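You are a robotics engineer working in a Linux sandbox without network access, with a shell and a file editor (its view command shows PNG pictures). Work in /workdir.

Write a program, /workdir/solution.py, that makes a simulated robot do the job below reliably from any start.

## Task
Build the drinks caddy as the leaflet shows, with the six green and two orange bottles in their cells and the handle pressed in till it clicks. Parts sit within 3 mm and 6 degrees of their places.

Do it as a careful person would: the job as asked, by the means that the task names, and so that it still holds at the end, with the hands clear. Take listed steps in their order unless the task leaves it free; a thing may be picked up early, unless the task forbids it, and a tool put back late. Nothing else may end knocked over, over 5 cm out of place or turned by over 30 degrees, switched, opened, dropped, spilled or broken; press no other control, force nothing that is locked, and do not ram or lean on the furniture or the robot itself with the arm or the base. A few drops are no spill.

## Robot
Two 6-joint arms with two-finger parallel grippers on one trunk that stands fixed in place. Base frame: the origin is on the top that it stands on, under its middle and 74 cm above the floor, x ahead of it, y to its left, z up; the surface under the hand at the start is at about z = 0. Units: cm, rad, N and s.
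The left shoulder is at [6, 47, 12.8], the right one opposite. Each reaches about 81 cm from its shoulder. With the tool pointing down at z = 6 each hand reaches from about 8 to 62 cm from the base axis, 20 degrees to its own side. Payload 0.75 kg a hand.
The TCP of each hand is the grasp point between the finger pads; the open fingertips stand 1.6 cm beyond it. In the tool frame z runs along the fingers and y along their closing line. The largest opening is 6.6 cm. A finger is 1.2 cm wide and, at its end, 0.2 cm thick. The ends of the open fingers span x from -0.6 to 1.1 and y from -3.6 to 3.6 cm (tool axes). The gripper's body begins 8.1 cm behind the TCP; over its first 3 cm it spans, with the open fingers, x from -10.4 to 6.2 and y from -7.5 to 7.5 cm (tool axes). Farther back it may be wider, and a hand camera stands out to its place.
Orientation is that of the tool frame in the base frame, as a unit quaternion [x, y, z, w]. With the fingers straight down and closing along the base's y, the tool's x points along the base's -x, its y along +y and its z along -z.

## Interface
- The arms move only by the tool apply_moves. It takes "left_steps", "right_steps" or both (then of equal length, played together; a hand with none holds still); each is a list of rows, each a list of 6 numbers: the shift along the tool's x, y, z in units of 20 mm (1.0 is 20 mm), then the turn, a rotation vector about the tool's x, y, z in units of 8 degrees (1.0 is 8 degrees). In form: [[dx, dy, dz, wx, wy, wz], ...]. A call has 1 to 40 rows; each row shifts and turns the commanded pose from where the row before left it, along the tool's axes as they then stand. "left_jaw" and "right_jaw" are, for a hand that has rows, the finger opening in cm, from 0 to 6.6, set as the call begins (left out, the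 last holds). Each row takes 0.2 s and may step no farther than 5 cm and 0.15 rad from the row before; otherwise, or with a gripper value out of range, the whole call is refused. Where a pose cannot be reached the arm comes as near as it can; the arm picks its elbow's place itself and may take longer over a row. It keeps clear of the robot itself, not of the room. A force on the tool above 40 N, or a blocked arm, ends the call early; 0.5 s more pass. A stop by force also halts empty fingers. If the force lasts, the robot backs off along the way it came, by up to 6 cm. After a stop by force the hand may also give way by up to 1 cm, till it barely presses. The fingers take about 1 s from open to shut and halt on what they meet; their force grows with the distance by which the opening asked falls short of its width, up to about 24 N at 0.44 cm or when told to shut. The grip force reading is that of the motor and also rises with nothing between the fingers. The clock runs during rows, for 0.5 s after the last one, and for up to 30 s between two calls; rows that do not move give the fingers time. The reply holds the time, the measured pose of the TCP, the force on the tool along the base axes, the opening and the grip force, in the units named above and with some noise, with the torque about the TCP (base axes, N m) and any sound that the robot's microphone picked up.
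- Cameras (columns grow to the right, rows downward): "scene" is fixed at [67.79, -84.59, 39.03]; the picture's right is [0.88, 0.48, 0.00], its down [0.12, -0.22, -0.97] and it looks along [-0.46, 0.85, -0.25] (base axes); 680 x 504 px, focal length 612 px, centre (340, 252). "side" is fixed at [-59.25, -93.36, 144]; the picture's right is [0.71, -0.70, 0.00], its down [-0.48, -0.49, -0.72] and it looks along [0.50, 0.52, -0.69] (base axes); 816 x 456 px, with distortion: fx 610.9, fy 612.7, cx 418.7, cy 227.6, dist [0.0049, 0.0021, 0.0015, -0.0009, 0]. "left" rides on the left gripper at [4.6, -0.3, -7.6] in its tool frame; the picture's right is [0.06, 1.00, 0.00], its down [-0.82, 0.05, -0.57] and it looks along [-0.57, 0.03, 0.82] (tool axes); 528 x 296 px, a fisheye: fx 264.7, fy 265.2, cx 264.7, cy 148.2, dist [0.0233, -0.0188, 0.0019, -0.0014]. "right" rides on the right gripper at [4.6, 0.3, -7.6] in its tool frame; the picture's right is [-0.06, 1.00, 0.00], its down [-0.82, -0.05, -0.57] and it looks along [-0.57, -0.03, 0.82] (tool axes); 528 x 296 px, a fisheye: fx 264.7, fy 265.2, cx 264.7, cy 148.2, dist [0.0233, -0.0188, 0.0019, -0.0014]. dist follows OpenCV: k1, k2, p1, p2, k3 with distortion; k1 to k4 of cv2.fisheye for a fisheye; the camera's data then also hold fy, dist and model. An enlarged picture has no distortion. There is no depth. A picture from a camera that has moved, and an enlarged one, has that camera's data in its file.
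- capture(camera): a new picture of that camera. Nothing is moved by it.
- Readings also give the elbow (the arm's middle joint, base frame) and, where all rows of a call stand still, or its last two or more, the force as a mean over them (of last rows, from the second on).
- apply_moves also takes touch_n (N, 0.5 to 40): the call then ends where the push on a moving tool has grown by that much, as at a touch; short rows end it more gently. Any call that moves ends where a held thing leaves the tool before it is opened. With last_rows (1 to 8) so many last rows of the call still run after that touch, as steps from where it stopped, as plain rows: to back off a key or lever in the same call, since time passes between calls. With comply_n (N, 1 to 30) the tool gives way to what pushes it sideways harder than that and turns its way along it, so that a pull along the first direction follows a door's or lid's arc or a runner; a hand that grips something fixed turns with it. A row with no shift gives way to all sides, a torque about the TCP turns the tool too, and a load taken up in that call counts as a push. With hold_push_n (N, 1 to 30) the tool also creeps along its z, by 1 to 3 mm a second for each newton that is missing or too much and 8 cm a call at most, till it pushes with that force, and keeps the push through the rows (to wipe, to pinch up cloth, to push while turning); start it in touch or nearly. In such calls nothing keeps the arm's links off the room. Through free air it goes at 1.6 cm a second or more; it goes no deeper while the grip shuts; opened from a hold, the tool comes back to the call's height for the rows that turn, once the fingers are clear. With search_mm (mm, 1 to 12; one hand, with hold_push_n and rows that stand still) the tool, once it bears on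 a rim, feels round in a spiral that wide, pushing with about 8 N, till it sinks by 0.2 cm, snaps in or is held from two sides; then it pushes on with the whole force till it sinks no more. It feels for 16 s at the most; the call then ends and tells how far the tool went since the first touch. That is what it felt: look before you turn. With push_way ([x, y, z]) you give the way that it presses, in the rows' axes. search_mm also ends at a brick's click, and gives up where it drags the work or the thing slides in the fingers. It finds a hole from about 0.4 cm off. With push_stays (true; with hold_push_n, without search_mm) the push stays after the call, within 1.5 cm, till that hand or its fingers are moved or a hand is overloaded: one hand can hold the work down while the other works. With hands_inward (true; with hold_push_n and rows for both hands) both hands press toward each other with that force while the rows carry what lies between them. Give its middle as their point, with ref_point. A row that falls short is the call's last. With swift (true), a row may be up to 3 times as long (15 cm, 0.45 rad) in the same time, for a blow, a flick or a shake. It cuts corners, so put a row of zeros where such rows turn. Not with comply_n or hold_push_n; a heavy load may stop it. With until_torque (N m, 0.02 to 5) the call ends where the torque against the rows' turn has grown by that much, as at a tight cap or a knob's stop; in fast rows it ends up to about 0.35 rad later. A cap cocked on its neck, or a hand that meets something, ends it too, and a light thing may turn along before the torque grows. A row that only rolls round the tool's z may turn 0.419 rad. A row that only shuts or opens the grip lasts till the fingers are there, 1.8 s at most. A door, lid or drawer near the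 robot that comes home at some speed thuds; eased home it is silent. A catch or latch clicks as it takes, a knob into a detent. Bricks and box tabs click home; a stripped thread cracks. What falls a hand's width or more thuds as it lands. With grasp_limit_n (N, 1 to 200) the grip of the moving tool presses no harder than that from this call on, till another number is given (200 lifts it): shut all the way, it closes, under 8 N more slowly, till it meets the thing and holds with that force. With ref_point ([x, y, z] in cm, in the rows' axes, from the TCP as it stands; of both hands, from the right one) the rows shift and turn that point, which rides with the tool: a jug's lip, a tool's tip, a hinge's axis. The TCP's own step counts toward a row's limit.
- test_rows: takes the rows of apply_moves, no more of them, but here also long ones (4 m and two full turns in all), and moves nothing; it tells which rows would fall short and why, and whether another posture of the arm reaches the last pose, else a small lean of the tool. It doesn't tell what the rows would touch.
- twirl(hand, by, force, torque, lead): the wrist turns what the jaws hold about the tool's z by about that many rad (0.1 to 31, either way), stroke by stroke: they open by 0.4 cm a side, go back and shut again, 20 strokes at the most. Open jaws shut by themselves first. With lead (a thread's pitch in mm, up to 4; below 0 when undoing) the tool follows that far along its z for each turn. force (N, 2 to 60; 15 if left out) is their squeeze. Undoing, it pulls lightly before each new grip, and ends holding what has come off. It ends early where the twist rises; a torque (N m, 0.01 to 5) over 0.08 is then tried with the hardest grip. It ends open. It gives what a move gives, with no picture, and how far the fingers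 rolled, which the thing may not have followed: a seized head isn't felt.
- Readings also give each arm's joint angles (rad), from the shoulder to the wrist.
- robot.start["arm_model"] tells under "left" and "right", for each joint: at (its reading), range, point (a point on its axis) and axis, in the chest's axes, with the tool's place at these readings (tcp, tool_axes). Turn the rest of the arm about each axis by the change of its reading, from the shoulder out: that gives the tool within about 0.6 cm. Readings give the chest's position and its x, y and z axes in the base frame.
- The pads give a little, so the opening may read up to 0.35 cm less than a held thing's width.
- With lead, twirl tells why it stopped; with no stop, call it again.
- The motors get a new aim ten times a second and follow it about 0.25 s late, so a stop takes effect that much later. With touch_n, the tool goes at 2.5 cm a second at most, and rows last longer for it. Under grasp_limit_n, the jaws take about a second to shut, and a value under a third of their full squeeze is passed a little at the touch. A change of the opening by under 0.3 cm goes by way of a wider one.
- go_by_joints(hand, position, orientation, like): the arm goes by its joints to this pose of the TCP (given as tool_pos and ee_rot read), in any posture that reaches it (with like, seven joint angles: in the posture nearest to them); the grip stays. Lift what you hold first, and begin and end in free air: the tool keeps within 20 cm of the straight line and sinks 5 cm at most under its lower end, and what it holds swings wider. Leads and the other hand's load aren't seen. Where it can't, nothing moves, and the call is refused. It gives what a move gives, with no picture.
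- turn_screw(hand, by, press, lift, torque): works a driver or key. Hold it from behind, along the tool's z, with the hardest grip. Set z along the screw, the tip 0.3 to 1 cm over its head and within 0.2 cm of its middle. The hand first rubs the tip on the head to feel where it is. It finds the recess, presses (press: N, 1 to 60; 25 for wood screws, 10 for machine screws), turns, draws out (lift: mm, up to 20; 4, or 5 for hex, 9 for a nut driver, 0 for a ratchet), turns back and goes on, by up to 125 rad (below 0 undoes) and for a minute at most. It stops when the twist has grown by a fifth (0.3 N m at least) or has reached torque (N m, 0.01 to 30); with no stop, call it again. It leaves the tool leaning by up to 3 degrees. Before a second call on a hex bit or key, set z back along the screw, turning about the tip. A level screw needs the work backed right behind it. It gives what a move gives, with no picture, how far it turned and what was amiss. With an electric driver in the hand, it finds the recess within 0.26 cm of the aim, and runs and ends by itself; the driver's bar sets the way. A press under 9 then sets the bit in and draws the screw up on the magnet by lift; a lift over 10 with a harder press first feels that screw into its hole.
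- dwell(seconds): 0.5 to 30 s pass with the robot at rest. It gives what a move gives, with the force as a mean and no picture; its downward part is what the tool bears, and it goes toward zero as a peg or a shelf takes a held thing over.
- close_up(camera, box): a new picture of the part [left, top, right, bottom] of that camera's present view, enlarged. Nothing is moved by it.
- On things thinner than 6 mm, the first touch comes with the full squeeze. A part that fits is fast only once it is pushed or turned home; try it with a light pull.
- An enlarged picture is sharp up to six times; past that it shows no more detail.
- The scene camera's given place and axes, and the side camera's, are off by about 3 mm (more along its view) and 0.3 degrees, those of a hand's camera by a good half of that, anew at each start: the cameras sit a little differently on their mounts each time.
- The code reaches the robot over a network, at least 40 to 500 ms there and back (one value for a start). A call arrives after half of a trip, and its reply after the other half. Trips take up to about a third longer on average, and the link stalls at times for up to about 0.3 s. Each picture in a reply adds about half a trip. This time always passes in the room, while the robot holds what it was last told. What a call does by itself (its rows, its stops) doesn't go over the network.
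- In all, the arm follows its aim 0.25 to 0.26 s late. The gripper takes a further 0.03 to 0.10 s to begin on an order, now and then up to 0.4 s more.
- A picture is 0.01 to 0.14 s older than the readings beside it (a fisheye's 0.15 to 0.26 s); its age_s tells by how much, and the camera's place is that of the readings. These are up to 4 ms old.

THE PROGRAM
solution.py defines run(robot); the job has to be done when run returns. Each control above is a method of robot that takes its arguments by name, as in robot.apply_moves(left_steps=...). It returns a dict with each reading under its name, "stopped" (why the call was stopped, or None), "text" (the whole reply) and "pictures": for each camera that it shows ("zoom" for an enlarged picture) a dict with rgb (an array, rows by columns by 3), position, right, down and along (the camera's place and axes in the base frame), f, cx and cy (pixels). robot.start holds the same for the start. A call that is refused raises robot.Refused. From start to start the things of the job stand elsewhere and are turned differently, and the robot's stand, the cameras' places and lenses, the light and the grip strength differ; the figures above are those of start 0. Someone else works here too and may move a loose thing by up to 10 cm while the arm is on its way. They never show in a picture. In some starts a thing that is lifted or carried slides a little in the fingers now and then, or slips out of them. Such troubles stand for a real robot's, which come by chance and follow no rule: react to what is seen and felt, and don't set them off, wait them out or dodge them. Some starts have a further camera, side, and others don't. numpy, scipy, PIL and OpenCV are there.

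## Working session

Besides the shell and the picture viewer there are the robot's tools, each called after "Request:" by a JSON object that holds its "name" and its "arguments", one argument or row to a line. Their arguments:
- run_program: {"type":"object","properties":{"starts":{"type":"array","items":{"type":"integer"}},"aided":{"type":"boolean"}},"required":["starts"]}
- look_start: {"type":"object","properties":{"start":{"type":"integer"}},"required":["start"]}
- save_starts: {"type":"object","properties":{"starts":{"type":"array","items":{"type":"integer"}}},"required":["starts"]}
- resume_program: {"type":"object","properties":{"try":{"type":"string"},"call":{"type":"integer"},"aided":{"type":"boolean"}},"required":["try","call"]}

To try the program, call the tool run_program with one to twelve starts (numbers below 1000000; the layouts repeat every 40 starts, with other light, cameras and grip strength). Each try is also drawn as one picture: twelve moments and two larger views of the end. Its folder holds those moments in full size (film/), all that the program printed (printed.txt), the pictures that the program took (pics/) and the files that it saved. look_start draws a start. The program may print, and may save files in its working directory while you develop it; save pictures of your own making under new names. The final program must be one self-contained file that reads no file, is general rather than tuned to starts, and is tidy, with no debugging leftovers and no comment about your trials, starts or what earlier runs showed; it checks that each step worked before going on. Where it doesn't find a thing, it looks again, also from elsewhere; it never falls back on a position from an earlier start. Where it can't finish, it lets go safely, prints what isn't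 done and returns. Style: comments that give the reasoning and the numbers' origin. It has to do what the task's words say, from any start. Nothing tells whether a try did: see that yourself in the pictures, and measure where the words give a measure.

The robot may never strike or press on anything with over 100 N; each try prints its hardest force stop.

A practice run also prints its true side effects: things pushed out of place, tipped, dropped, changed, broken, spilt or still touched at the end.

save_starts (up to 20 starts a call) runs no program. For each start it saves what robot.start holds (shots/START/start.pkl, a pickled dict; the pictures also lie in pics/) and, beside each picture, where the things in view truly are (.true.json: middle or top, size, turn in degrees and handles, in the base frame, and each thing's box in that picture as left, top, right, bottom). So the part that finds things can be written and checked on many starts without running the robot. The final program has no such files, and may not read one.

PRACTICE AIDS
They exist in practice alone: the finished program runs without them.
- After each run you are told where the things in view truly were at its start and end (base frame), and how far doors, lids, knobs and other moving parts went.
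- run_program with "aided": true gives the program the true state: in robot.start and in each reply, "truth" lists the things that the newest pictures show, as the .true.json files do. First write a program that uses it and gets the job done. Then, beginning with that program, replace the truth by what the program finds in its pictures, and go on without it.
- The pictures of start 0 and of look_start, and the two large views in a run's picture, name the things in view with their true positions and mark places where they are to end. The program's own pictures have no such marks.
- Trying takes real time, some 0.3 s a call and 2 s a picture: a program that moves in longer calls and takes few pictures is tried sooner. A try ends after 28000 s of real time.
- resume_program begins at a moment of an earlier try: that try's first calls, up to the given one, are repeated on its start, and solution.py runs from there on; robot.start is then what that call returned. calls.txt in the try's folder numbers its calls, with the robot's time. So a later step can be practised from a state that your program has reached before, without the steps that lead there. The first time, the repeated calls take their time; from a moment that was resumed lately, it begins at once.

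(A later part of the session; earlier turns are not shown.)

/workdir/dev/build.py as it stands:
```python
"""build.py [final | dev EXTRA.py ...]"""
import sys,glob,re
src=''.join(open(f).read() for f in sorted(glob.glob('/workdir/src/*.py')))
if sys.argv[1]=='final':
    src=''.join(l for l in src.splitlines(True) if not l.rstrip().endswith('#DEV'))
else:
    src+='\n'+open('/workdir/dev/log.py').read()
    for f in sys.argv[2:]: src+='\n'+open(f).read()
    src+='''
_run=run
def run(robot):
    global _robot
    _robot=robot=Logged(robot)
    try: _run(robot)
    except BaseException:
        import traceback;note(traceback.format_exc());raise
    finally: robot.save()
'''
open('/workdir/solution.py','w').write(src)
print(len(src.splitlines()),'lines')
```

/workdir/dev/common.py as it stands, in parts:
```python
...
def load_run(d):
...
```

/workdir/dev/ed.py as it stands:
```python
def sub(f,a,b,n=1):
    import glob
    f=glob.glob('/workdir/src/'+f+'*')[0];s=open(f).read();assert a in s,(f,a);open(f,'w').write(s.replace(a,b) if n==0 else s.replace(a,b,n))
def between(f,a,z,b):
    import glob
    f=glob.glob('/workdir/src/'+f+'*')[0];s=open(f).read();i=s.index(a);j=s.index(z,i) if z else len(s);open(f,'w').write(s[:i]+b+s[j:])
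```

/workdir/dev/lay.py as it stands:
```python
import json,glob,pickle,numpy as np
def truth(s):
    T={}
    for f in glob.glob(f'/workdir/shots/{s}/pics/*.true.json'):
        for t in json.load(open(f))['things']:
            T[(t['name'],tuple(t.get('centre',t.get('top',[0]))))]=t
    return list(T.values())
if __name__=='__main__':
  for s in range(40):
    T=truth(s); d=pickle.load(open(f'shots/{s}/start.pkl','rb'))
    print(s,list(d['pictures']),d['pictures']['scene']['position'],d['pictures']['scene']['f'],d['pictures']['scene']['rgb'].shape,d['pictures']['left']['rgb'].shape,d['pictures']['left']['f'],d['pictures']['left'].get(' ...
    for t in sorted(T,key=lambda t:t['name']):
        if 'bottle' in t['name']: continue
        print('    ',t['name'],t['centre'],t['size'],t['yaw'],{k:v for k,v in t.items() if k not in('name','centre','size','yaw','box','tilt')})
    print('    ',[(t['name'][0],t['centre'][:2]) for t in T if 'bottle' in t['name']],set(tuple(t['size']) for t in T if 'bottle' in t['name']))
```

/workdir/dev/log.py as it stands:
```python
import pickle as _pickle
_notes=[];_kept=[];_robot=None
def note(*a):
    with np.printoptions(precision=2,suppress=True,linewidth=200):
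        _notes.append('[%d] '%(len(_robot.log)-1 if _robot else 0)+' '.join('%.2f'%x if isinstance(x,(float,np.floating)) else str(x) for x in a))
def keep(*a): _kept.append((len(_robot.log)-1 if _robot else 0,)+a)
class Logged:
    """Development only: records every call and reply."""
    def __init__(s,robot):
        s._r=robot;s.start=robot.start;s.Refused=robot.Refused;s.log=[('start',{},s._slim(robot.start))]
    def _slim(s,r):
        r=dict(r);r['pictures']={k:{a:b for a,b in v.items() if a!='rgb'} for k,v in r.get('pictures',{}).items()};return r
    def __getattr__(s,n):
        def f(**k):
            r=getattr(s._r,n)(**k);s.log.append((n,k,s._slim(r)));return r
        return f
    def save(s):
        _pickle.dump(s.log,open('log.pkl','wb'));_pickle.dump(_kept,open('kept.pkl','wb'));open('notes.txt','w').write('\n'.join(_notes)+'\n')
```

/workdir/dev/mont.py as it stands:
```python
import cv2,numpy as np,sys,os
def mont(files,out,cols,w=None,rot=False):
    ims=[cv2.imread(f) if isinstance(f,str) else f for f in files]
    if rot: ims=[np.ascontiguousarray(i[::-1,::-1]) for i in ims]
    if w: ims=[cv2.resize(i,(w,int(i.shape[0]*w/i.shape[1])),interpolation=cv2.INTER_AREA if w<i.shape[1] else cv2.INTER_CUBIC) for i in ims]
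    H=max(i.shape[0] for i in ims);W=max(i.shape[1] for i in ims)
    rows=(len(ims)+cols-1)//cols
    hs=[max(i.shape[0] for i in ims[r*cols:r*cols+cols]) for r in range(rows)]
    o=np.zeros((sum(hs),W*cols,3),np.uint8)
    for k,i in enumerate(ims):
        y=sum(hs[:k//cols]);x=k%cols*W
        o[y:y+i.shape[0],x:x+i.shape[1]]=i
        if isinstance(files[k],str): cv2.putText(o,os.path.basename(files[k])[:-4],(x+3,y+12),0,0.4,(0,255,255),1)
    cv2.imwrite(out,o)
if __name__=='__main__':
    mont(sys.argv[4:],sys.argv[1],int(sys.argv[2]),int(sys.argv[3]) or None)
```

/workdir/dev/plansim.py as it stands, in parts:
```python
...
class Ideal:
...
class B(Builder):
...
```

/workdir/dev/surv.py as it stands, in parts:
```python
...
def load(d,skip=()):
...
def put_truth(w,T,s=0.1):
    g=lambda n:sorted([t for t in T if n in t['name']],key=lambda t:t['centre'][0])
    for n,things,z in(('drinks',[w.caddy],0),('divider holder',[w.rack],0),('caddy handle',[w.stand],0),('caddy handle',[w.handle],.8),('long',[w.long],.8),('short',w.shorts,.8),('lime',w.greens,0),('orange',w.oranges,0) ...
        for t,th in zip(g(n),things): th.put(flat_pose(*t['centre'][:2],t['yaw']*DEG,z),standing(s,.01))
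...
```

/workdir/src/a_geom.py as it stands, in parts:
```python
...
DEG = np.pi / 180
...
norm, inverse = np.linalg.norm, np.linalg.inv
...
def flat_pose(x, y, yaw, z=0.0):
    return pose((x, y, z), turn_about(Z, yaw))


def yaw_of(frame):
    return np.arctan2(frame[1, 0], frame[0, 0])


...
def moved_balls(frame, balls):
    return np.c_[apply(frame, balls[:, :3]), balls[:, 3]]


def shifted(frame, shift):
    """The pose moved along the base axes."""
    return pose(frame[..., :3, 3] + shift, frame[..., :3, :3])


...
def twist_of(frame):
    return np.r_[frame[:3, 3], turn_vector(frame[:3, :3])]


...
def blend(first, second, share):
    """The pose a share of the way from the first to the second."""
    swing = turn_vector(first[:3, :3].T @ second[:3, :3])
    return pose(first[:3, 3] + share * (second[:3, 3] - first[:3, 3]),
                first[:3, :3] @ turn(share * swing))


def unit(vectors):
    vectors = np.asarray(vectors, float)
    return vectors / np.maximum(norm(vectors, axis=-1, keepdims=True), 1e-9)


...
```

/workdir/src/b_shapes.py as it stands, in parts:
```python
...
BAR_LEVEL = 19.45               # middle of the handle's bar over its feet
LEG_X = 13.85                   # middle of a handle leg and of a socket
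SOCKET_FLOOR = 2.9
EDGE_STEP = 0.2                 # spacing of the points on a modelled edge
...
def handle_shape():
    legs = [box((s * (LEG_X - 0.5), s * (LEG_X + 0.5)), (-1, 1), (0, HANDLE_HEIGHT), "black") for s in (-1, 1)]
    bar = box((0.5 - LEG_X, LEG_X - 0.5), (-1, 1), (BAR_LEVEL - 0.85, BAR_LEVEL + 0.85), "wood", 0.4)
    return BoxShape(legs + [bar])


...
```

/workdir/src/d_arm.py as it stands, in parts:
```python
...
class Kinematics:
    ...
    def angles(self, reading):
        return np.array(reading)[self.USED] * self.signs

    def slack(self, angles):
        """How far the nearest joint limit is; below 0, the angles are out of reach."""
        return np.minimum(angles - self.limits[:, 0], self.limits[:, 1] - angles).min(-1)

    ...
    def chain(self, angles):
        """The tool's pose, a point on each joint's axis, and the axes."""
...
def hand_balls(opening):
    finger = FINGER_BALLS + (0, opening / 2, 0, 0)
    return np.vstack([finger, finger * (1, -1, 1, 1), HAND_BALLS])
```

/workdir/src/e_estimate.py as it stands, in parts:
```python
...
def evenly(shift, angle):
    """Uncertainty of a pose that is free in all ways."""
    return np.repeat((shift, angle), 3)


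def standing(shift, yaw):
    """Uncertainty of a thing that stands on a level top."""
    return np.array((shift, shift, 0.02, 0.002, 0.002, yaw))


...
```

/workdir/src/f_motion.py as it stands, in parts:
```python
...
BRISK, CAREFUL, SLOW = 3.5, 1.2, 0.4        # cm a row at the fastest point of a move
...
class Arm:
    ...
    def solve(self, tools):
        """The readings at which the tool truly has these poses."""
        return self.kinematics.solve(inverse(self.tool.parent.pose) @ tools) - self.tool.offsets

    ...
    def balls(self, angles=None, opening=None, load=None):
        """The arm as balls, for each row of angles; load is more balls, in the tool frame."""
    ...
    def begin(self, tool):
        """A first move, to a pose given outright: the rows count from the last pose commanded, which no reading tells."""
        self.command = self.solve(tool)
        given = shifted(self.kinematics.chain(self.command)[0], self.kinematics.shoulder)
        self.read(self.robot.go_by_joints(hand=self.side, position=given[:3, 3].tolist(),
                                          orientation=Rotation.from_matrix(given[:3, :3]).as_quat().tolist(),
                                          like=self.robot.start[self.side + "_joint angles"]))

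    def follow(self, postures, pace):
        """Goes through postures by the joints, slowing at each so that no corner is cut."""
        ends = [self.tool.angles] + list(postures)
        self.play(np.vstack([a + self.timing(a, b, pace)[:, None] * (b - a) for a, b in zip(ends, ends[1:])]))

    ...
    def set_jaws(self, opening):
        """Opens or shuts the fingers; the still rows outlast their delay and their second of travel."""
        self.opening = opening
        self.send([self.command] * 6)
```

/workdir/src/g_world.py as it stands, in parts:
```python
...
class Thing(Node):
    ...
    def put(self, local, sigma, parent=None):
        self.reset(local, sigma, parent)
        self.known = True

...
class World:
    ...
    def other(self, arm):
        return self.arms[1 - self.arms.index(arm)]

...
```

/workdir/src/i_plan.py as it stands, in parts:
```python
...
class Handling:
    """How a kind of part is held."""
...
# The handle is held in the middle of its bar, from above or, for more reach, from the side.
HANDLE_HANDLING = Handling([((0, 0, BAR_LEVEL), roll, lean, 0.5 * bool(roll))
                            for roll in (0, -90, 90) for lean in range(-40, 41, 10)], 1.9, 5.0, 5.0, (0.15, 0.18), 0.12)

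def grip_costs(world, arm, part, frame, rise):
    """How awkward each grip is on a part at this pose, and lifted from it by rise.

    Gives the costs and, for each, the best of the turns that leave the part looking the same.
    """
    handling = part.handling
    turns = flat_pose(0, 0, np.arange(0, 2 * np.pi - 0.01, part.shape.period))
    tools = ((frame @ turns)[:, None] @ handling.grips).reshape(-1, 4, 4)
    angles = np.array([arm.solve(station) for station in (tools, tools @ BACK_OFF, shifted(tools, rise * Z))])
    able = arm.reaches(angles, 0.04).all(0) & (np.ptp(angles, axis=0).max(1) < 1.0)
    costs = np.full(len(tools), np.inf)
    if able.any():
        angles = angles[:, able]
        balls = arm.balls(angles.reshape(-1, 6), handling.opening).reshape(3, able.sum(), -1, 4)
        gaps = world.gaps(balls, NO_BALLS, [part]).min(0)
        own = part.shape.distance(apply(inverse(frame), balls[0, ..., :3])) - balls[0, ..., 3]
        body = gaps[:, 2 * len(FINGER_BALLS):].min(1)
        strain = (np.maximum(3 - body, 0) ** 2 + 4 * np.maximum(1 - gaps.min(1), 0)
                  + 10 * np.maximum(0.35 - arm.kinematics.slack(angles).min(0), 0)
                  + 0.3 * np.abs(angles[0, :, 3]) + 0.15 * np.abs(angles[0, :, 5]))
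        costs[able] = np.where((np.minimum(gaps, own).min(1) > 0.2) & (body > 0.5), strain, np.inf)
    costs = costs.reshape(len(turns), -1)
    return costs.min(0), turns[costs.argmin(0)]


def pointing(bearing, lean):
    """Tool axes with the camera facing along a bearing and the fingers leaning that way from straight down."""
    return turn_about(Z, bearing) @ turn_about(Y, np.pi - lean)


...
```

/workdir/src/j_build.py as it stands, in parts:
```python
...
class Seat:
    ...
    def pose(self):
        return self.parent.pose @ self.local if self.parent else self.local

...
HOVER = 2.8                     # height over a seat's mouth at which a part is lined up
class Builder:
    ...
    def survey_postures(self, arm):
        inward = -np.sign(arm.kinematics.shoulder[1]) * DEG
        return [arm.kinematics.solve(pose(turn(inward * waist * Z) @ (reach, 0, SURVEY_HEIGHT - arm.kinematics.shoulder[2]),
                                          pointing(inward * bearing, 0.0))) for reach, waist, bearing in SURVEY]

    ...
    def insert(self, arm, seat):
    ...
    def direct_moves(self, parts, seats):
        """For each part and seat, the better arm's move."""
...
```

```bash
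cd /workdir && python3 - <<'E'
import sys;sys.path.insert(0,'dev')
from lay import *
o=[]
for s in range(40):
    T=truth(s);t=min([t for t in T if 'short' in t['name']],key=lambda t:np.hypot(t['centre'][0]-6,t['centre'][1]-47))
    b=min([t for t in T if 'bottle' in t['name']],key=lambda t:np.hypot(t['centre'][0]-6,abs(t['centre'][1])-47))
    o.append((round(np.hypot(t['centre'][0]-6,t['centre'][1]-47),1),s,t['centre'][:2],t['yaw'],round(np.hypot(b['centre'][0]-6,abs(b['centre'][1])-47),1)))
for x in sorted(o)[:8]: print(*x[:4])
print(sorted((float(x[4]),x[1]) for x in o)[:8])
E
cat > dev/x_probe.py <<'E'
def run(robot):
    b=Builder(robot);w=b.world;rng=np.random.default_rng(1)
    for arm in w.arms:
        arm.begin(shifted(arm.tool.pose,6*Z));arm.follow([b.survey_postures(arm)[2]],BRISK)
    w.arms[1].set_jaws(2.8)
    for n in range(500):
        arm=w.arms[n%2];K=arm.kinematics
        for _ in range(500):
            a=rng.uniform(-1,1);goal=np.r_[0,0,rng.uniform(4,24)-12.8]+7*np.array([np.cos(a),np.sin(a),0])
            axes=pointing(rng.uniform(-3.2,3.2),rng.uniform(-35,35)*DEG)
            first=pose(goal+13*np.array([np.cos(a),np.sin(a),0]),axes)
            T=np.array([blend(first,pose(goal,axes),s) for s in np.linspace(0,1,33)]);q=K.solve(T)
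            if (K.slack(q[:20])>.05).all(): break
        else: continue
        Q=np.vstack([np.linspace(arm.command,q[0],8)[:-1],q]);T=K.chain(Q)[0]
        rows=[(twist_of(s)/evenly(2.0,8*DEG)).tolist() for s in inverse(T[:-1])@T[1:]]
        try: r=robot.test_rows(**{arm.side+'_steps':rows})
        except robot.Refused as e: note('refused',e);continue
        keep('probe',arm.side,0,Q[1:],w.other(arm).tool.angles,r['text'])
E
python3 dev/build.py dev dev/x_probe.py
```

```text
14.4 4 [19.1, 41.0] -83.0
14.4 25 [19.6, 42.2] -124.0
14.5 26 [19.7, 42.1] -112.0
15.1 36 [21.0, 44.9] -80.0
15.5 6 [21.1, 43.3] -63.0
17.9 7 [22.7, 40.6] -74.0
18.5 24 [22.9, 39.4] -100.0
18.6 5 [22.6, 38.5] -108.0
[(13.5, 35), (13.9, 21), (14.0, 24), (14.3, 28), (14.5, 12), (14.5, 31), (14.7, 19), (15.4, 4)]
1717 lines
```

Request:
{"name": "run_program", "arguments": {
  "starts": [6],
  "aided": true
}}

```text
start 6: the program ran to its end; ended at 237 s after 505 calls; force stops 0; side effects: none; picture: runs/015_start6/film.png
truly, at the start (base frame, cm): drinks caddy middle [37.9, 14.9, 3.5], turned -92.0 degrees; long divider middle [37.1, 51.5, 4.3], turned -63.0 degrees; short divider middle [21.1, 43.3, 4.3], turned -63.0 degrees; short divider middle [26.4, 46.1, 4.3], turned -63.0 degrees; short divider middle [31.8, 48.8, 4.3], turned -63.0 degrees; lime soda bottle middle [57.2, -10.2, 7.6], turned 129.0 degrees; lime soda bottle middle [12.7, -29.1, 7.6], turned 8.0 degrees; lime soda bottle middle [28.9, -10.0, 7.6], turned 56.0 degrees; orange soda bottle middle [33.4, -21.2, 7.6], turned -18.0 degrees; lime soda bottle middle [22.3, 22.0, 7.6], turned 161.0 degrees; lime soda bottle middle [37.8, -7.8, 7.6], turned -30.0 degrees; lime soda bottle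 middle [65.5, 11.1, 7.6], turned 5.0 degrees; orange soda bottle middle [15.3, -20.6, 7.6], turned 49.0 degrees; caddy handle middle [51.5, 12.0, 11.2], turned -90.0 degrees; handle holder middle [51.5, 12.0, 2.0], turned -90.0 degrees; divider holder middle [29.1, 47.4, 1.3], turned -63.0 degrees
truly, at the end (base frame, cm): drinks caddy middle [37.9, 14.9, 3.5], turned -92.0 degrees; long divider middle [37.1, 51.5, 4.3], turned -63.0 degrees; short divider middle [21.1, 43.3, 4.3], turned -63.0 degrees; short divider middle [26.4, 46.1, 4.3], turned -63.0 degrees; short divider middle [31.8, 48.8, 4.3], turned -63.0 degrees; lime soda bottle middle [57.2, -10.2, 7.6], turned 129.0 degrees; lime soda bottle middle [12.7, -29.1, 7.6], turned 8.0 degrees; lime soda bottle middle [28.9, -10.0, 7.6], turned 56.0 degrees; orange soda bottle middle [33.4, -21.2, 7.6], turned -18.0 degrees; lime soda bottle middle [22.3, 22.0, 7.6], turned 161.0 degrees; lime soda bottle middle [37.8, -7.8, 7.6], turned -30.0 degrees; lime soda bottle middle [65.5, 11.1, 7.6], turned 5.0 degrees; orange soda bottle middle [15.3, -20.6, 7.6], turned 49.0 degrees; caddy handle middle [51.5, 12.0, 11.2], turned -90.0 degrees; divider holder middle [29.1, 47.4, 1.3], turned -63.0 degrees
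```

```bash
cd /workdir && cat > dev/t3.py <<'E'
from surv import *
import re
from scipy.optimize import least_squares
S=pickle.load(open('shots/6/start.pkl','rb'))
class R: start=S
w=World(R);K=w.arms[0].kinematics;bad=[];good=[]
for d in('runs/014_start6','runs/015_start6'):
  for side,kind,Q,qo,text in [k[2:] for k in pickle.load(open(d+'/kept.pkl','rb'))]:
    if kind>3: continue
    m=re.search(r'row (\d+): ([^;)]*)',text);n=int(m.group(1))-1 if m else len(Q);jaw=2.8 if side=='right' and '015' in d else 6.6
    if n<13 and '014' in d or n<8: continue
    if m and 'meet' in m.group(2): bad.append(np.r_[(Q[n]+Q[n-1])/2,jaw])
    else: good.append(np.r_[Q[n-1],jaw])
bad=np.array(bad+[np.r_[K.angles([-0.201, -0.764, 0.0, 2.63, 0.168, 1.246, -1.379]),6.6]]);good=np.array(good);print(len(bad),len(good))
def HB(A): 
    T=shifted(K.chain(A[:,:6])[0],12.8*Z);return np.array([moved_balls(t,hand_balls(j)) for t,j in zip(T,A[:,6])]),T
H,T=HB(bad);G,_=HB(good)
r=norm(T[:,:2,3],axis=1);z=T[:,2,3];az=np.arctan2(T[:,1,3],T[:,0,3]);radial=abs((unit(T[:,:2,3])*T[:,:2,1]).sum(1))
for jaw in(6.6,2.8):
  for lo,hi in((0,.5),(.85,1.01)):
    print('jaw',jaw,'radial',lo,[ '%d:%.1f-%.1f'%(z0,r[m].min(),r[m].max()) for z0 in range(4,22,2) for m in [(bad[:,6]==jaw)&(radial>=lo)&(radial<hi)&(z>=z0)&(z<z0+2)] if m.any()])
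def cyl(H,x): a=norm(H[...,:2],axis=2)-x[0];b=H[...,2]-x[1];return np.hypot(np.maximum(a,0),np.maximum(b,0))+np.minimum(np.maximum(a,b),0)-H[...,3]
def bx(H,x): q=np.dstack([abs(H[...,0])-x[0],abs(H[...,1])-x[5],H[...,2]-x[1]]);return norm(np.maximum(q,0),axis=2)+np.minimum(q.max(2),0)-H[...,3]
for f in(cyl,bx):
    F=lambda H,x:np.minimum(f(H,x)-x[2],cyl(H,x[3:5])-x[2]).min(1)
    s=least_squares(lambda x:np.r_[F(H,x),np.minimum(F(G,x),0)],[9,7,2,5,15,10],loss='soft_l1',f_scale=.3);e=F(H,s.x);print(f.__name__,s.x,np.percentile(e,[0,10,50,90,97,100]),e[-1])
E
python3 dev/t3.py
```

```text
400 337
jaw 6.6 radial 0 ['4:12.9-19.4', '6:12.9-19.4', '8:11.6-19.0', '10:7.2-13.7', '12:5.1-13.7', '14:4.4-10.4', '16:3.4-9.3', '18:6.3-8.8']
jaw 6.6 radial 0.85 ['4:15.3-19.1', '6:15.3-17.0', '8:13.7-16.1', '10:9.6-14.9', '12:8.0-10.6', '14:5.9-10.9', '16:4.4-10.6', '18:3.1-8.7', '20:1.5-2.9']
jaw 2.8 radial 0 ['4:12.5-17.4', '6:11.7-16.2', '8:12.1-17.4', '10:7.6-15.3', '12:7.2-12.1', '14:7.2-7.2', '16:8.4-8.4']
jaw 2.8 radial 0.85 ['4:14.1-17.0', '6:13.7-14.9', '8:12.5-13.7', '10:8.0-13.3', '12:7.2-8.0', '14:7.2-7.6', '18:7.2-7.2']
cyl [15.04 12.73 -4.15  7.85 20.35 10.  ] [-1.98 -0.75  0.01  1.17  1.95  3.36] -0.1278732021018989
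bx [14.5  13.98 -4.72  7.6  22.   12.69] [-2.44 -0.93  0.03  1.03  1.71  2.93] -0.22048284041963218
```

```bash
cd /workdir
rm -rf runs/00[4789]_* runs/011* ; cat > dev/t4.py <<'E'
from plansim import *
for n in map(int,sys.argv[1:]):
    r=Ideal(n);b=B(r);b.T=truth(n);w=b.world;put_truth(w,b.T);w.leaflet.put(flat_pose(69,45,0),standing(0,0))
    steps=b.steps()
    for parts,seats in steps[:-1]:
        for p,s in zip(parts,seats): p.put(s.local,evenly(0,0),s.parent)
    h=w.handle;seat=steps[-1][1][0];print(n,'handle',h.pose[:2,3],round(yaw_of(h.pose)/DEG),'caddy',w.caddy.pose[:2,3],round(yaw_of(w.caddy.pose)/DEG))
    for arm in w.arms:
        a=grip_costs(w,arm,h,h.pose,5)[0];c=grip_costs(w,arm,h,seat.pose,seat.depth+HOVER)[0]
        f=lambda v:' '.join(''.join('.' if np.isinf(x) else str(min(9,int(x))) for x in row) for row in v.reshape(3,-1));print('  ',arm.side[0],f(a),'|',f(c))
E
OMP_NUM_THREADS=1 python3 dev/t4.py 2 3 4 5 7 8 9 10
```

```text
2 handle [ 52.2 -10.6] -87 caddy [39.  -0.1] -89
   l ......... ......... ......... | .3.....20 .8755.... ..742....
   r ........1 .......77 .36...... | ........0 ..642.... .8754....
3 handle [50.4  0.6] -95 caddy [23.7 12.2] -4
   l ......... ....57... ..101.... | .00000000 .8642.... ..743....
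   r ......... ....45321 .102..... | ......... .88.3.... .8643....
4 handle [48.7  1.4] -95 caddy [31.  12.4] -80
   l ......... ......... ..3...... | .00000000 .8743.... .9742....
   r ......... ......754 .12...... | ......... ....3.... .98......
5 handle [51.7 -2.6] -87 caddy [36.5  2.8] -87
   l ......... ......... ......... | .02...100 .8754.... .9642....
   r ......... ......... ......... | ........0 ..742.... .8765....
7 handle [49.6  5.6] -97 caddy [32.2 11.7] -91
   l ......... ......... ......... | .00000000 .8743.... .9642....
   r ......... ......... ......... | ......... ......... .9.......
8 handle [50.7  5.5] -89 caddy [31.8 18.2] 92
   l ........2 .....6... ..01..... | .00000000 .8743.... .9642....
   r ......... .....4454 .113..... | ......... ......... .........
9 handle [44.6 -1.1] -92 caddy [21.8  8.7] 92
   l ........1 ......... ..5...... | .00100000 .8747.... .99.7....
   r ........0 ......454 .11...... | .1.....10 ......... .........
10 handle [51.   3.4] -87 caddy [23.7  7.1] -16
   l ......... .6....... ..6.....6 | .00000000 .8642.... .9743....
   r ......... ......556 .12...... | ......... .875..... .875.....
```

```bash
cd /workdir && cat > dev/pics.py <<'E'
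"""pics.py RUN cols width call..."""
from common import *
L=load_run(sys.argv[1]);F=[list(L[int(i)][2]['pictures'].values())[0]['file'] for i in sys.argv[4:] if L[int(i)][2]['pictures']]
mont(F,'view/a.png',int(sys.argv[2]),int(sys.argv[3]))
E
python3 dev/pics.py runs/013_start0 3 440 510 511 512 513 521 522 540 541 542
```

```text
(no output)
```

View /workdir/view/a.png

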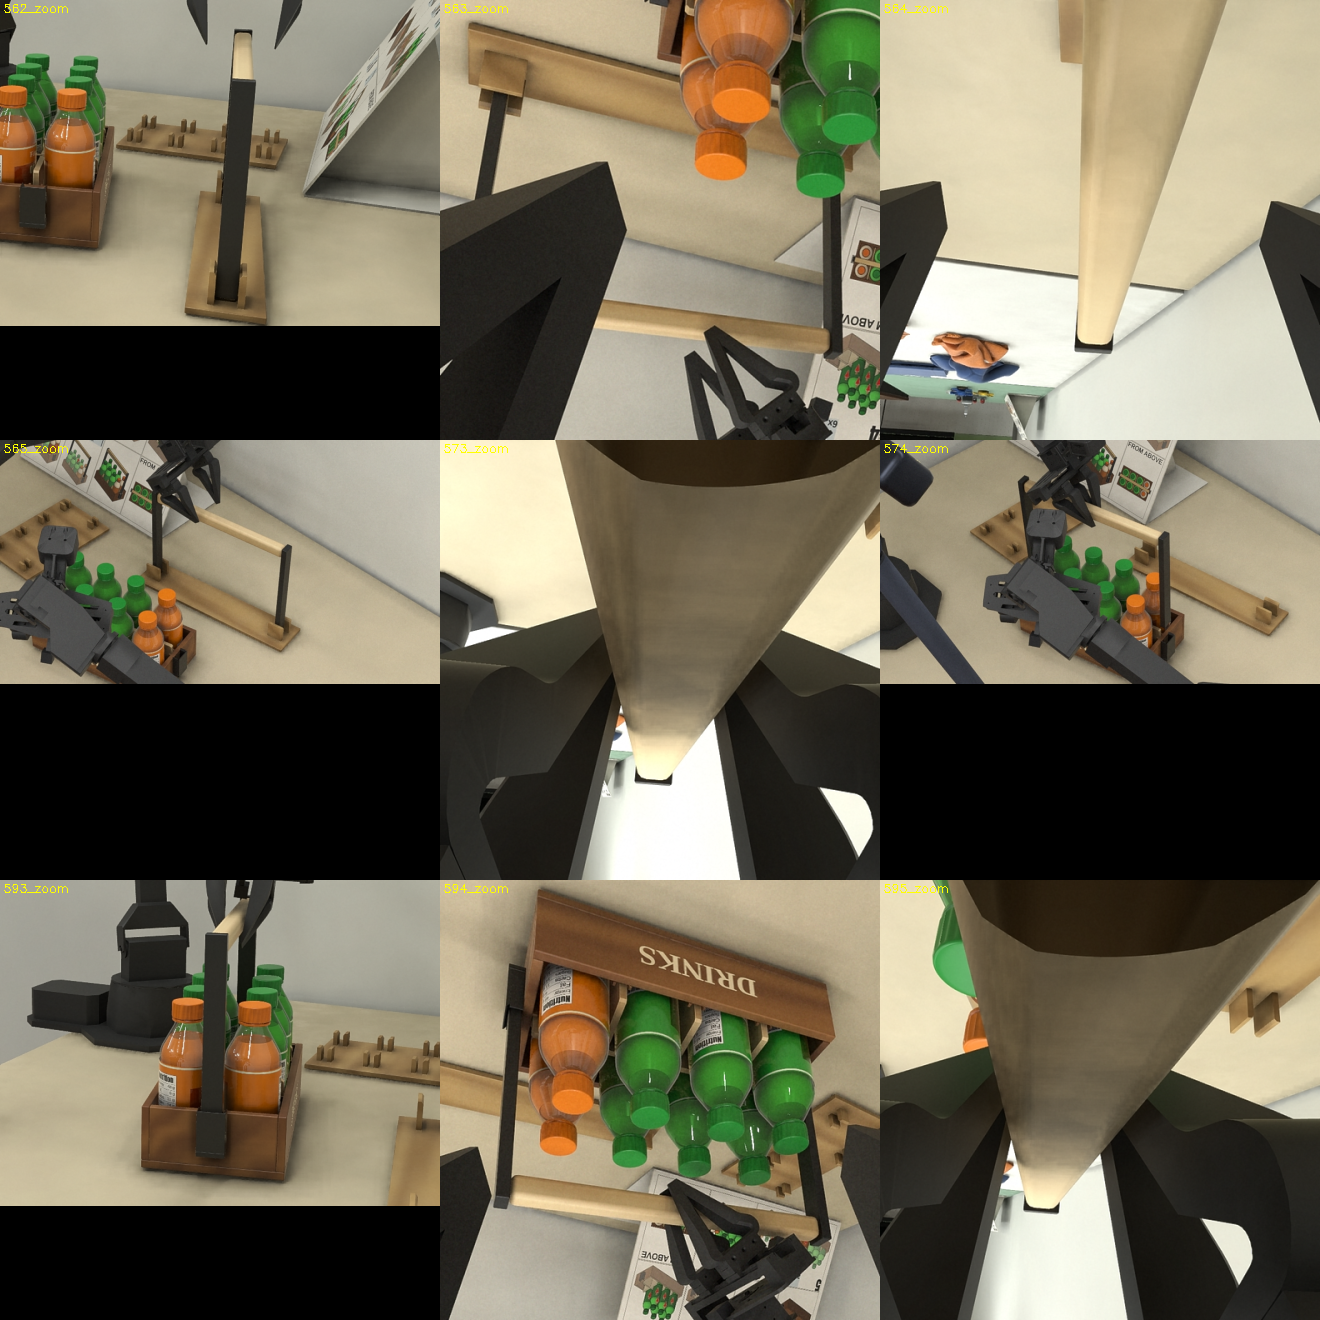

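```bash
cd /workdir && python3 - <<'E'
import sys;sys.path.insert(0,'dev')
from ed import *
sub('b','(-1, 1), (BAR_LEVEL - 0.85, BAR_LEVEL + 0.85), "wood", 0.4)','(-0.9, 0.9), (BAR_LEVEL - 0.9, BAR_LEVEL + 0.9), "wood", 0.4)')
sub('b','SOCKET_FLOOR = 2.9','SOCKET_FLOOR = 3.0')
between('i','HANDLE_HANDLING =','\n\n\ndef grip_costs','''HANDLE_HANDLING = Handling([((x, 0, BAR_LEVEL), roll, lean, 1.0 * bool(roll) + (x / 2.5) ** 2) for x in (0, -2, 2, -4, 4, -6, 6)
                            for roll in (0, -90, 90) for lean in range(-70, 71, 10)], 1.8, 5.0, 5.0, (0.15, 0.18), 0.12)''')
E
cat > dev/t4.py <<'E'
from plansim import *
for n in range(40):
    r=Ideal(n);b=B(r);b.T=truth(n);w=b.world;put_truth(w,b.T);w.leaflet.put(flat_pose(69,45,0),standing(0,0))
    o=[]
    for parts,seats in b.steps():
        if 'bottle' not in parts[0].name:
            M=b.direct_moves(parts,seats)[0];C=np.array([[m.cost for m in r] for r in M])
            m=max([M[i][j] for i,j in zip(*linear_sum_assignment(np.minimum(C,99)))],key=lambda m:m.cost)
            o.append('%s %4.1f x%4.1f z%4.1f lean%3.0f %s'%(m.arm.side[0],m.cost,m.grip[0,3],m.grip[2,3],np.degrees(np.arcsin(m.grip[0,2])),'side' if abs(m.grip[2,1])>.5 else '    '))
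        for p,s in zip(parts,seats): p.put(s.local,evenly(0,0),s.parent)
    print('%2d'%n,' | '.join(o))
E
OMP_NUM_THREADS=1 python3 dev/t4.py
```

```text
 0 l  0.3 x 0.0 z 3.2 lean  0      | l  0.7 x 3.0 z 4.8 lean-10      | l  2.4 x 0.0 z19.4 lean 40     
 1 l  0.3 x 0.0 z 3.2 lean  0      | l  0.6 x 3.0 z 4.8 lean-10      | r  2.3 x 0.0 z19.4 lean 40     
 2 l  0.5 x 0.0 z 3.2 lean 10      | l  inf x-3.0 z 4.8 lean-60      | r  3.6 x-2.0 z19.4 lean 40     
 3 l  0.4 x 0.0 z 3.2 lean  0      | l  0.5 x-3.0 z 4.8 lean 10      | l  5.7 x 0.0 z19.4 lean  0 side
 4 l  0.3 x 0.0 z 3.2 lean  0      | l  0.7 x-3.0 z 4.8 lean 10      | r  6.4 x 4.0 z19.4 lean-50     
 5 l  0.3 x 0.0 z 3.2 lean  0      | l  2.3 x-3.0 z 4.8 lean 20      | r  7.0 x 4.0 z19.4 lean-50     
 6 l  0.3 x 0.0 z 3.2 lean  0      | l  0.7 x-3.0 z 4.8 lean 10      | l  2.5 x 0.0 z19.4 lean 40     
 7 l  0.3 x 0.0 z 3.2 lean  0      | l  0.6 x-3.0 z 4.8 lean 10      | l  4.9 x-2.0 z19.4 lean 40     
 8 l  0.4 x 0.0 z 3.2 lean  0      | l  0.8 x-3.0 z 4.8 lean 10      | l  3.8 x-2.0 z19.4 lean 40     
 9 l  0.3 x 0.0 z 3.2 lean  0      | l  0.5 x 3.0 z 4.8 lean-10      | r  2.3 x 0.0 z19.4 lean 40     
10 l  0.4 x 0.0 z 3.2 lean  0      | l  0.6 x-3.0 z 4.8 lean 10      | l  5.1 x-2.0 z19.4 lean 40     
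11 l  0.4 x 0.0 z 3.2 lean  0      | l  0.6 x-3.0 z 4.8 lean 10      | r  5.9 x 2.0 z19.4 lean 10 side
12 l  0.4 x 0.0 z 3.2 lean  0      | l  0.5 x 3.0 z 4.8 lean-10      | l  5.1 x-2.0 z19.4 lean 40     
13 l  0.3 x 0.0 z 3.2 lean  0      | l  0.6 x 3.0 z 4.8 lean-10      | l  0.7 x 0.0 z19.4 lean 20     
14 l  0.3 x 0.0 z 3.2 lean  0      | l  0.6 x-3.0 z 4.8 lean 10      | l  6.4 x 4.0 z19.4 lean-50     
15 l  0.3 x 0.0 z 3.2 lean  0      | l  0.6 x 3.0 z 4.8 lean-10      | l  8.0 x 2.0 z19.4 lean 20 side
16 l  0.4 x 0.0 z 3.2 lean  0      | l  0.6 x-3.0 z 4.8 lean 10      | l  1.6 x 0.0 z19.4 lean 30     
17 l  0.4 x 0.0 z 3.2 lean  0      | l  0.5 x-3.0 z 4.8 lean 10      | r  7.2 x 2.0 z19.4 lean-10 side
18 l  0.3 x 0.0 z 3.2 lean  0      | l  1.4 x-3.0 z 4.8 lean 10      | l  4.5 x 0.0 z19.4 lean  0 side
19 l  0.3 x 0.0 z 3.2 lean  0      | l  0.6 x 3.0 z 4.8 lean-10      | l  7.9 x 0.0 z19.4 lean 40     
20 l  0.3 x 0.0 z 3.2 lean  0      | l  0.6 x 3.0 z 4.8 lean-10      | l  4.6 x-2.0 z19.4 lean 40     
21 l  0.4 x 0.0 z 3.2 lean  0      | l  0.5 x 3.0 z 4.8 lean-10      | l  1.6 x 0.0 z19.4 lean 30     
22 l  0.2 x 0.0 z 3.2 lean  0      | r  8.0 x-3.0 z 6.4 lean 50      | r  6.7 x 0.0 z19.4 lean-10 side
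23 l  0.3 x 0.0 z 3.2 lean  0      | l  1.7 x 3.8 z 4.8 lean 10      | l  6.4 x 4.0 z19.4 lean-50     
24 l  0.6 x 0.0 z 3.2 lean 10      | l  2.6 x-3.0 z 5.6 lean 30      | r  6.4 x 4.0 z19.4 lean-50     
25 l  0.3 x 0.0 z 3.2 lean  0      | l  8.5 x-3.0 z 5.6 lean 20      | l  2.9 x-2.0 z19.4 lean 40     
26 l  0.3 x 0.0 z 3.2 lean  0      | l  0.6 x 3.0 z 4.8 lean-10      | l  1.3 x 0.0 z19.4 lean 30     
27 l  0.3 x 0.0 z 3.2 lean  0      | l  0.6 x 3.0 z 4.8 lean-10      | l  4.2 x-2.0 z19.4 lean 40     
28 l  0.3 x 0.0 z 3.2 lean  0      | l  0.5 x 3.0 z 4.8 lean-10      | r  5.5 x 0.0 z19.4 lean  0 side
29 l  0.3 x 0.0 z 3.2 lean  0      | l  0.6 x 3.0 z 4.8 lean-10      | l  1.1 x 0.0 z19.4 lean 20     
30 l  0.4 x 0.0 z 3.2 lean  0      | l  0.4 x 3.0 z 4.8 lean-10      | l  1.6 x 0.0 z19.4 lean 30     
31 l  0.4 x 0.0 z 3.2 lean  0      | l  0.6 x-3.0 z 4.8 lean 10      | l  3.1 x-2.0 z19.4 lean 40     
32 l  0.4 x 0.0 z 3.2 lean  0      | l  0.6 x-3.0 z 4.8 lean 10      | l  3.7 x-2.0 z19.4 lean 40     
33 l  0.3 x 0.0 z 3.2 lean  0      | l  0.7 x-3.0 z 4.8 lean 10      | r  6.4 x 4.0 z19.4 lean-50     
34 l  0.4 x 0.0 z 3.2 lean  0      | l  0.5 x-3.0 z 4.8 lean 10      | l  3.8 x-2.0 z19.4 lean 40     
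35 l  0.4 x 0.0 z 3.2 lean  0      | l  0.6 x-3.0 z 4.8 lean 10      | l  1.7 x 0.0 z19.4 lean 30     
36 l  0.5 x 0.0 z 3.2 lean  0      | l  0.5 x-3.0 z 4.8 lean 10      | l  6.3 x 4.0 z19.4 lean-50     
37 l  0.4 x 0.0 z 3.2 lean  0      | l  0.4 x-3.0 z 4.8 lean 10      | r  6.6 x 4.0 z19.4 lean-50     
38 l  0.4 x 0.0 z 3.2 lean  0      | l  0.4 x-3.0 z 4.8 lean 10      | r  4.6 x 0.0 z19.4 lean  0 side
39 l  0.4 x 0.0 z 3.2 lean  0      | l  0.6 x-3.0 z 4.8 lean 10      | l  6.4 x 4.0 z19.4 lean-50     
```

```bash
cd /workdir && cat > dev/t5.py <<'E'
from plansim import *
for n in (2,22,25):
    r=Ideal(n);b=B(r);b.T=truth(n);w=b.world;put_truth(w,b.T);w.leaflet.put(flat_pose(69,45,0),standing(0,0))
    st=b.steps();w.long.put(st[0][1][0].local,evenly(0,0),w.caddy);parts,seats=st[1];M,T,Lv=b.direct_moves(parts,seats)
    f=lambda v:' '.join(''.join('.' if np.isinf(x) else str(min(9,int(x))) for x in row) for row in v.reshape(4,3,-1).min(1))
    print(n,w.rack.pose[:2,3],yaw_of(w.rack.pose)/DEG,w.caddy.pose[:2,3],yaw_of(w.caddy.pose)/DEG)
    for D in(T,Lv):
        for (a,p),v in D.items():
            if np.isfinite(v[0]).any(): print('  ',a.side[0],p.pose[:2,3].round(0),f(v[0]))
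E
OMP_NUM_THREADS=1 python3 dev/t5.py; OMP_NUM_THREADS=1 python3 dev/plansim.py -v 3 | grep -e MOVE -e look -e route -e FAIL | tail -22 | cut -c1-170
```

```text
2 [31.6 27.6] -76.0 [39.  -0.1] -89.00000000000001
   l [23. 26.] 5000000000012 61000000001.. 5000000000012 72000000001..
   l [29. 27.] 4000000000000 20000000000.. 4000000000000 20000000000..
   l [35. 28.] 4000000000000 20000000000.. 4000000000000 20000000000..
   r [23. 26.] ...........3. .4........... ...........29 .4...........
   l [39.  6.] ....2100001.. ..40000023... ...10000002.. ..600000003..
   l [39. -0.] ......403.... ........93... ....8.227.... ......9..03..
   r [39.  6.] .........22.. ..44......... .........23.. ..63.........
   r [39. -0.] ......403.... ......8.83... ....7.127.... ......5..03..
   r [39. -6.] ....611015... ......1023... ....20002.... .....810103..
22 [25.8 28.4] -78.0 [29.9 -0.3] 102.0
   l [17. 27.] .6100002.313. ...00000034.. .5000002.314. ...00000024..
   l [23. 28.] 5000000000012 31000000000.. 4000000000012 41000000000..
   l [29. 29.] 4000000000000 20000000000.. 4000000000000 20000000000..
   r [17. 27.] ...........24 ............. ...........3. .............
   l [31. -7.] ...........3. ............. ............. .............
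   l [30. -0.] ....210000002 5100000013... ...1000000024 .2100000003..
   l [29.  6.] ....210000017 .300000013... ...100000002. .4100000003..
   r [31. -7.] ....20000001. ...5000013... ...100000002. ...81000003..
   r [30. -0.] ....200000012 5100000013... ...1000000023 .3100000003..
   r [29.  6.] ....4.3000007 .600003.33... ...14.200002. ..10002.303..
25 [27.1 37.2] -124.0 [29.6 -1.2] -91.0
   l [20. 42.] 3000000000001 20000000000.. 3000000000001 20000000000..
   l [25. 39.] 3000000000000 20000000000.. 3000000000000 20000000000..
   l [30. 36.] 3000000000000 20000000000.. 3000000000000 20000000000..
   l [30.  5.] ....200000012 5100000013... ...1000000024 .3100000003..
   l [30. -1.] ....2100001.. ..30000013... ...10000002.. ..500000003..
   l [29. -8.] ........6.... ............. ........9.... ..........4..
   r [30.  5.] .......100002 510001..53... ...2..3100025 .310013.513..
   r [30. -1.] ....2000001.. ..30000013... ...10000002.. ..400000003..
   r [29. -8.] ....2000012.. ..53000013... ...1000001... ...72000003..
  lookouts 32 0.1100772565866514
  route right 2 68.7245207024061 54.216146945368564 [2.73 3.19] 2.540042452158167
  route right 3 88.19417328163603 58.58183226162956 [3.   2.98] 2.977975699726979
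MOVE green bottle right 1.2039063488809358 [ 15.  -30.1] [20.28  9.23] [ 0.   0.  14.6] [ 0.5   0.   -0.87]
  lookouts 35 0.09911455614846687
  route right 1 77.27693970343552 74.1663012343477 [2.6  3.19] 2.6022862320526565
  route right 3 124.23528857405736 84.3591215698345 [3.   1.09] 1.0870742892054395
MOVE green bottle right 1.2202451774339986 [ 43.4 -46. ] [13.9   9.68] [ 0.   0.  14.6] [ 0.5   0.   -0.87]
  lookouts 35 0.01819457026104744
  route left 3 153.97388742035133 118.85147864042187 [5.   3.52] 3.347129795226849
  route right 2 95.12273648791799 76.71602531770384 [2.6  3.19] 2.4763893176121763
  route right 3 141.9788763243688 86.71371523405058 [3.   1.09] 1.0870742892054284
MOVE green bottle left 0.5058123517002594 [ 20.7 -10.2] [27.12 15.17] [ 0.   0.  14.6] [ 0.34  0.   -0.94]
  lookouts 20 -0.23361928556345107
  route right 1 71.98807881508604 67.94039100764289 [2.6 5. ] 2.602286232052639
  route left 3 105.85017111139952 57.057202155812476 [3.52 3.24] 2.663541386544051
  route left 3 108.9987840852533 44.68764471959327 [3. 1.] 1.0026297590440518
MOVE green bottle left 0.04578670097979154 [14.3 -1.9] [20.73 15.62] [ 0.   0.  14.6] [ 0.  0. -1.]
  lookouts 24 -0.03149522513742729
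  route right 1 2.467245531606385 2.467245531606385 [5. 5.] 5.0
  route left 2 56.5101405678827 49.6467180034853 [2.59 3.31] 2.5891962999011886
3 FAIL there is no free way for the left arm lL0:0 sL-10:0 sL-10:0 sL10:1 gR50:7 gR30:1 gR30:1 gR30:1 gL20:1 gL0:0 | 554s cpu 17s gap 9.0 look 9.00
```

```bash
cd /workdir && cat > dev/stat.py <<'E'
import sys,re,numpy as np,collections
np.set_printoptions(precision=2,suppress=True,linewidth=170)
D=collections.defaultdict(list)
for f in sys.argv[1:]:
    last=None
    for l in open(f+'/notes.txt'):
        if 'MOVE' in l: name=l.split()[2].replace('orange','green');k=0;last=None
        m=re.search(r'(lower \S+|miss) \[([^\]]*)\]',l)
        if m:
            v=np.array(m.group(2).split(),float)
            if m.group(1)=='miss':
                if last is not None: D[name,k,'change'].append(v-last)
                D[name,k,'miss'].append(v*[1,1,0,1,1,1]);k+=1
            last=v
for k in sorted(D): A=np.array(D[k]);print(k,len(A),'rms',np.sqrt((A**2).mean(0)),'max',abs(A).max(0))
E
mv dev/stat.py dev/mstat.py; python3 dev/mstat.py runs/013_*; grep -h 'track.*0.0[35] ' runs/013_*/notes.txt | awk '{k=$3; v=$NF; if(!(k in m)||v<m[k])m[k]=v; s[k]+=v;n[k]++} END{for(k in m)print k,m[k],s[k]/n[k]}'
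```

```text
('green', 0, 'miss') 16 rms [0.35 0.43 0.   1.02 0.49 0.31] max [0.93 1.29 0.   3.53 0.86 0.69]
('green', 1, 'change') 16 rms [0.15 0.07 0.06 0.38 0.49 0.1 ] max [0.52 0.14 0.2  1.03 1.59 0.18]
('green', 1, 'miss') 16 rms [0.16 0.22 0.   0.4  0.5  0.16] max [0.51 0.82 0.   0.88 1.61 0.32]
('green', 2, 'change') 16 rms [0.08 0.13 0.11 0.47 0.41 0.18] max [0.21 0.32 0.3  1.17 0.95 0.47]
('green', 2, 'miss') 16 rms [0.13 0.15 0.   0.45 0.58 0.28] max [0.38 0.32 0.   1.06 1.27 0.62]
('green', 3, 'change') 16 rms [0.4  0.18 0.11 0.6  1.49 0.22] max [0.77 0.36 0.25 1.22 2.82 0.54]
('green', 3, 'miss') 16 rms [0.43 0.18 0.   0.65 1.11 0.24] max [0.84 0.41 0.   1.64 2.68 0.6 ]
('handle', 0, 'miss') 2 rms [0.31 0.15 0.   0.95 0.18 0.08] max [0.44 0.17 0.   1.34 0.22 0.1 ]
('handle', 1, 'change') 2 rms [0.02 0.08 0.05 0.39 0.1  0.02] max [0.02 0.08 0.06 0.51 0.13 0.03]
('handle', 1, 'miss') 2 rms [0.1  0.06 0.   0.46 0.1  0.18] max [0.11 0.06 0.   0.61 0.14 0.22]
('handle', 2, 'change') 2 rms [0.13 0.06 0.04 0.04 0.39 0.11] max [0.18 0.08 0.06 0.06 0.54 0.15]
('handle', 2, 'miss') 2 rms [0.04 0.06 0.   0.16 0.19 0.01] max [0.05 0.08 0.   0.23 0.26 0.01]
('handle', 3, 'change') 2 rms [0.36 0.04 0.05 0.11 0.99 0.24] max [0.41 0.05 0.07 0.15 1.08 0.3 ]
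('handle', 3, 'miss') 2 rms [0.02 0.07 0.   0.16 0.09 0.06] max [0.03 0.09 0.   0.22 0.11 0.08]
('long', 0, 'miss') 3 rms [0.07 0.06 0.   0.21 0.34 0.24] max [0.11 0.09 0.   0.33 0.51 0.39]
('long', 1, 'change') 3 rms [0.05 0.04 0.03 0.11 0.08 0.1 ] max [0.07 0.06 0.03 0.19 0.14 0.14]
('long', 1, 'miss') 3 rms [0.06 0.07 0.   0.13 0.1  0.11] max [0.09 0.11 0.   0.18 0.17 0.19]
('long', 2, 'change') 3 rms [0.03 0.02 0.04 0.09 0.3  0.11] max [0.04 0.03 0.06 0.12 0.47 0.16]
('long', 2, 'miss') 3 rms [0.07 0.07 0.   0.15 0.49 0.04] max [0.08 0.08 0.   0.24 0.65 0.06]
('long', 3, 'change') 3 rms [0.02 0.05 0.03 0.3  0.07 0.17] max [0.03 0.06 0.04 0.44 0.1  0.22]
('long', 3, 'miss') 3 rms [0.05 0.04 0.   0.24 0.12 0.06] max [0.06 0.04 0.   0.29 0.17 0.1 ]
('short', 0, 'miss') 7 rms [0.16 0.2  0.   0.58 0.29 0.32] max [0.33 0.31 0.   1.11 0.48 0.65]
('short', 1, 'change') 7 rms [0.02 0.03 0.03 0.09 0.1  0.07] max [0.05 0.05 0.07 0.14 0.18 0.13]
('short', 1, 'miss') 7 rms [0.08 0.07 0.   0.17 0.16 0.14] max [0.15 0.13 0.   0.31 0.27 0.21]
('short', 2, 'change') 7 rms [0.04 0.05 0.03 0.67 0.23 0.18] max [0.05 0.09 0.07 1.06 0.5  0.25]
('short', 2, 'miss') 7 rms [0.05 0.04 0.   0.54 0.21 0.23] max [0.07 0.07 0.   1.02 0.37 0.3 ]
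('short', 3, 'change') 7 rms [0.06 0.06 0.04 0.44 0.51 0.27] max [0.1  0.09 0.08 0.64 0.95 0.42]
('short', 3, 'miss') 7 rms [0.07 0.04 0.   0.43 0.43 0.36] max [0.12 0.08 0.   0.65 0.83 0.55]
orange 0.37 0.4295
short 0.49 0.688611
long 0.65 0.698667
caddy 0.57 0.678214
handle 0.47 0.565
green 0.35 0.525333
```

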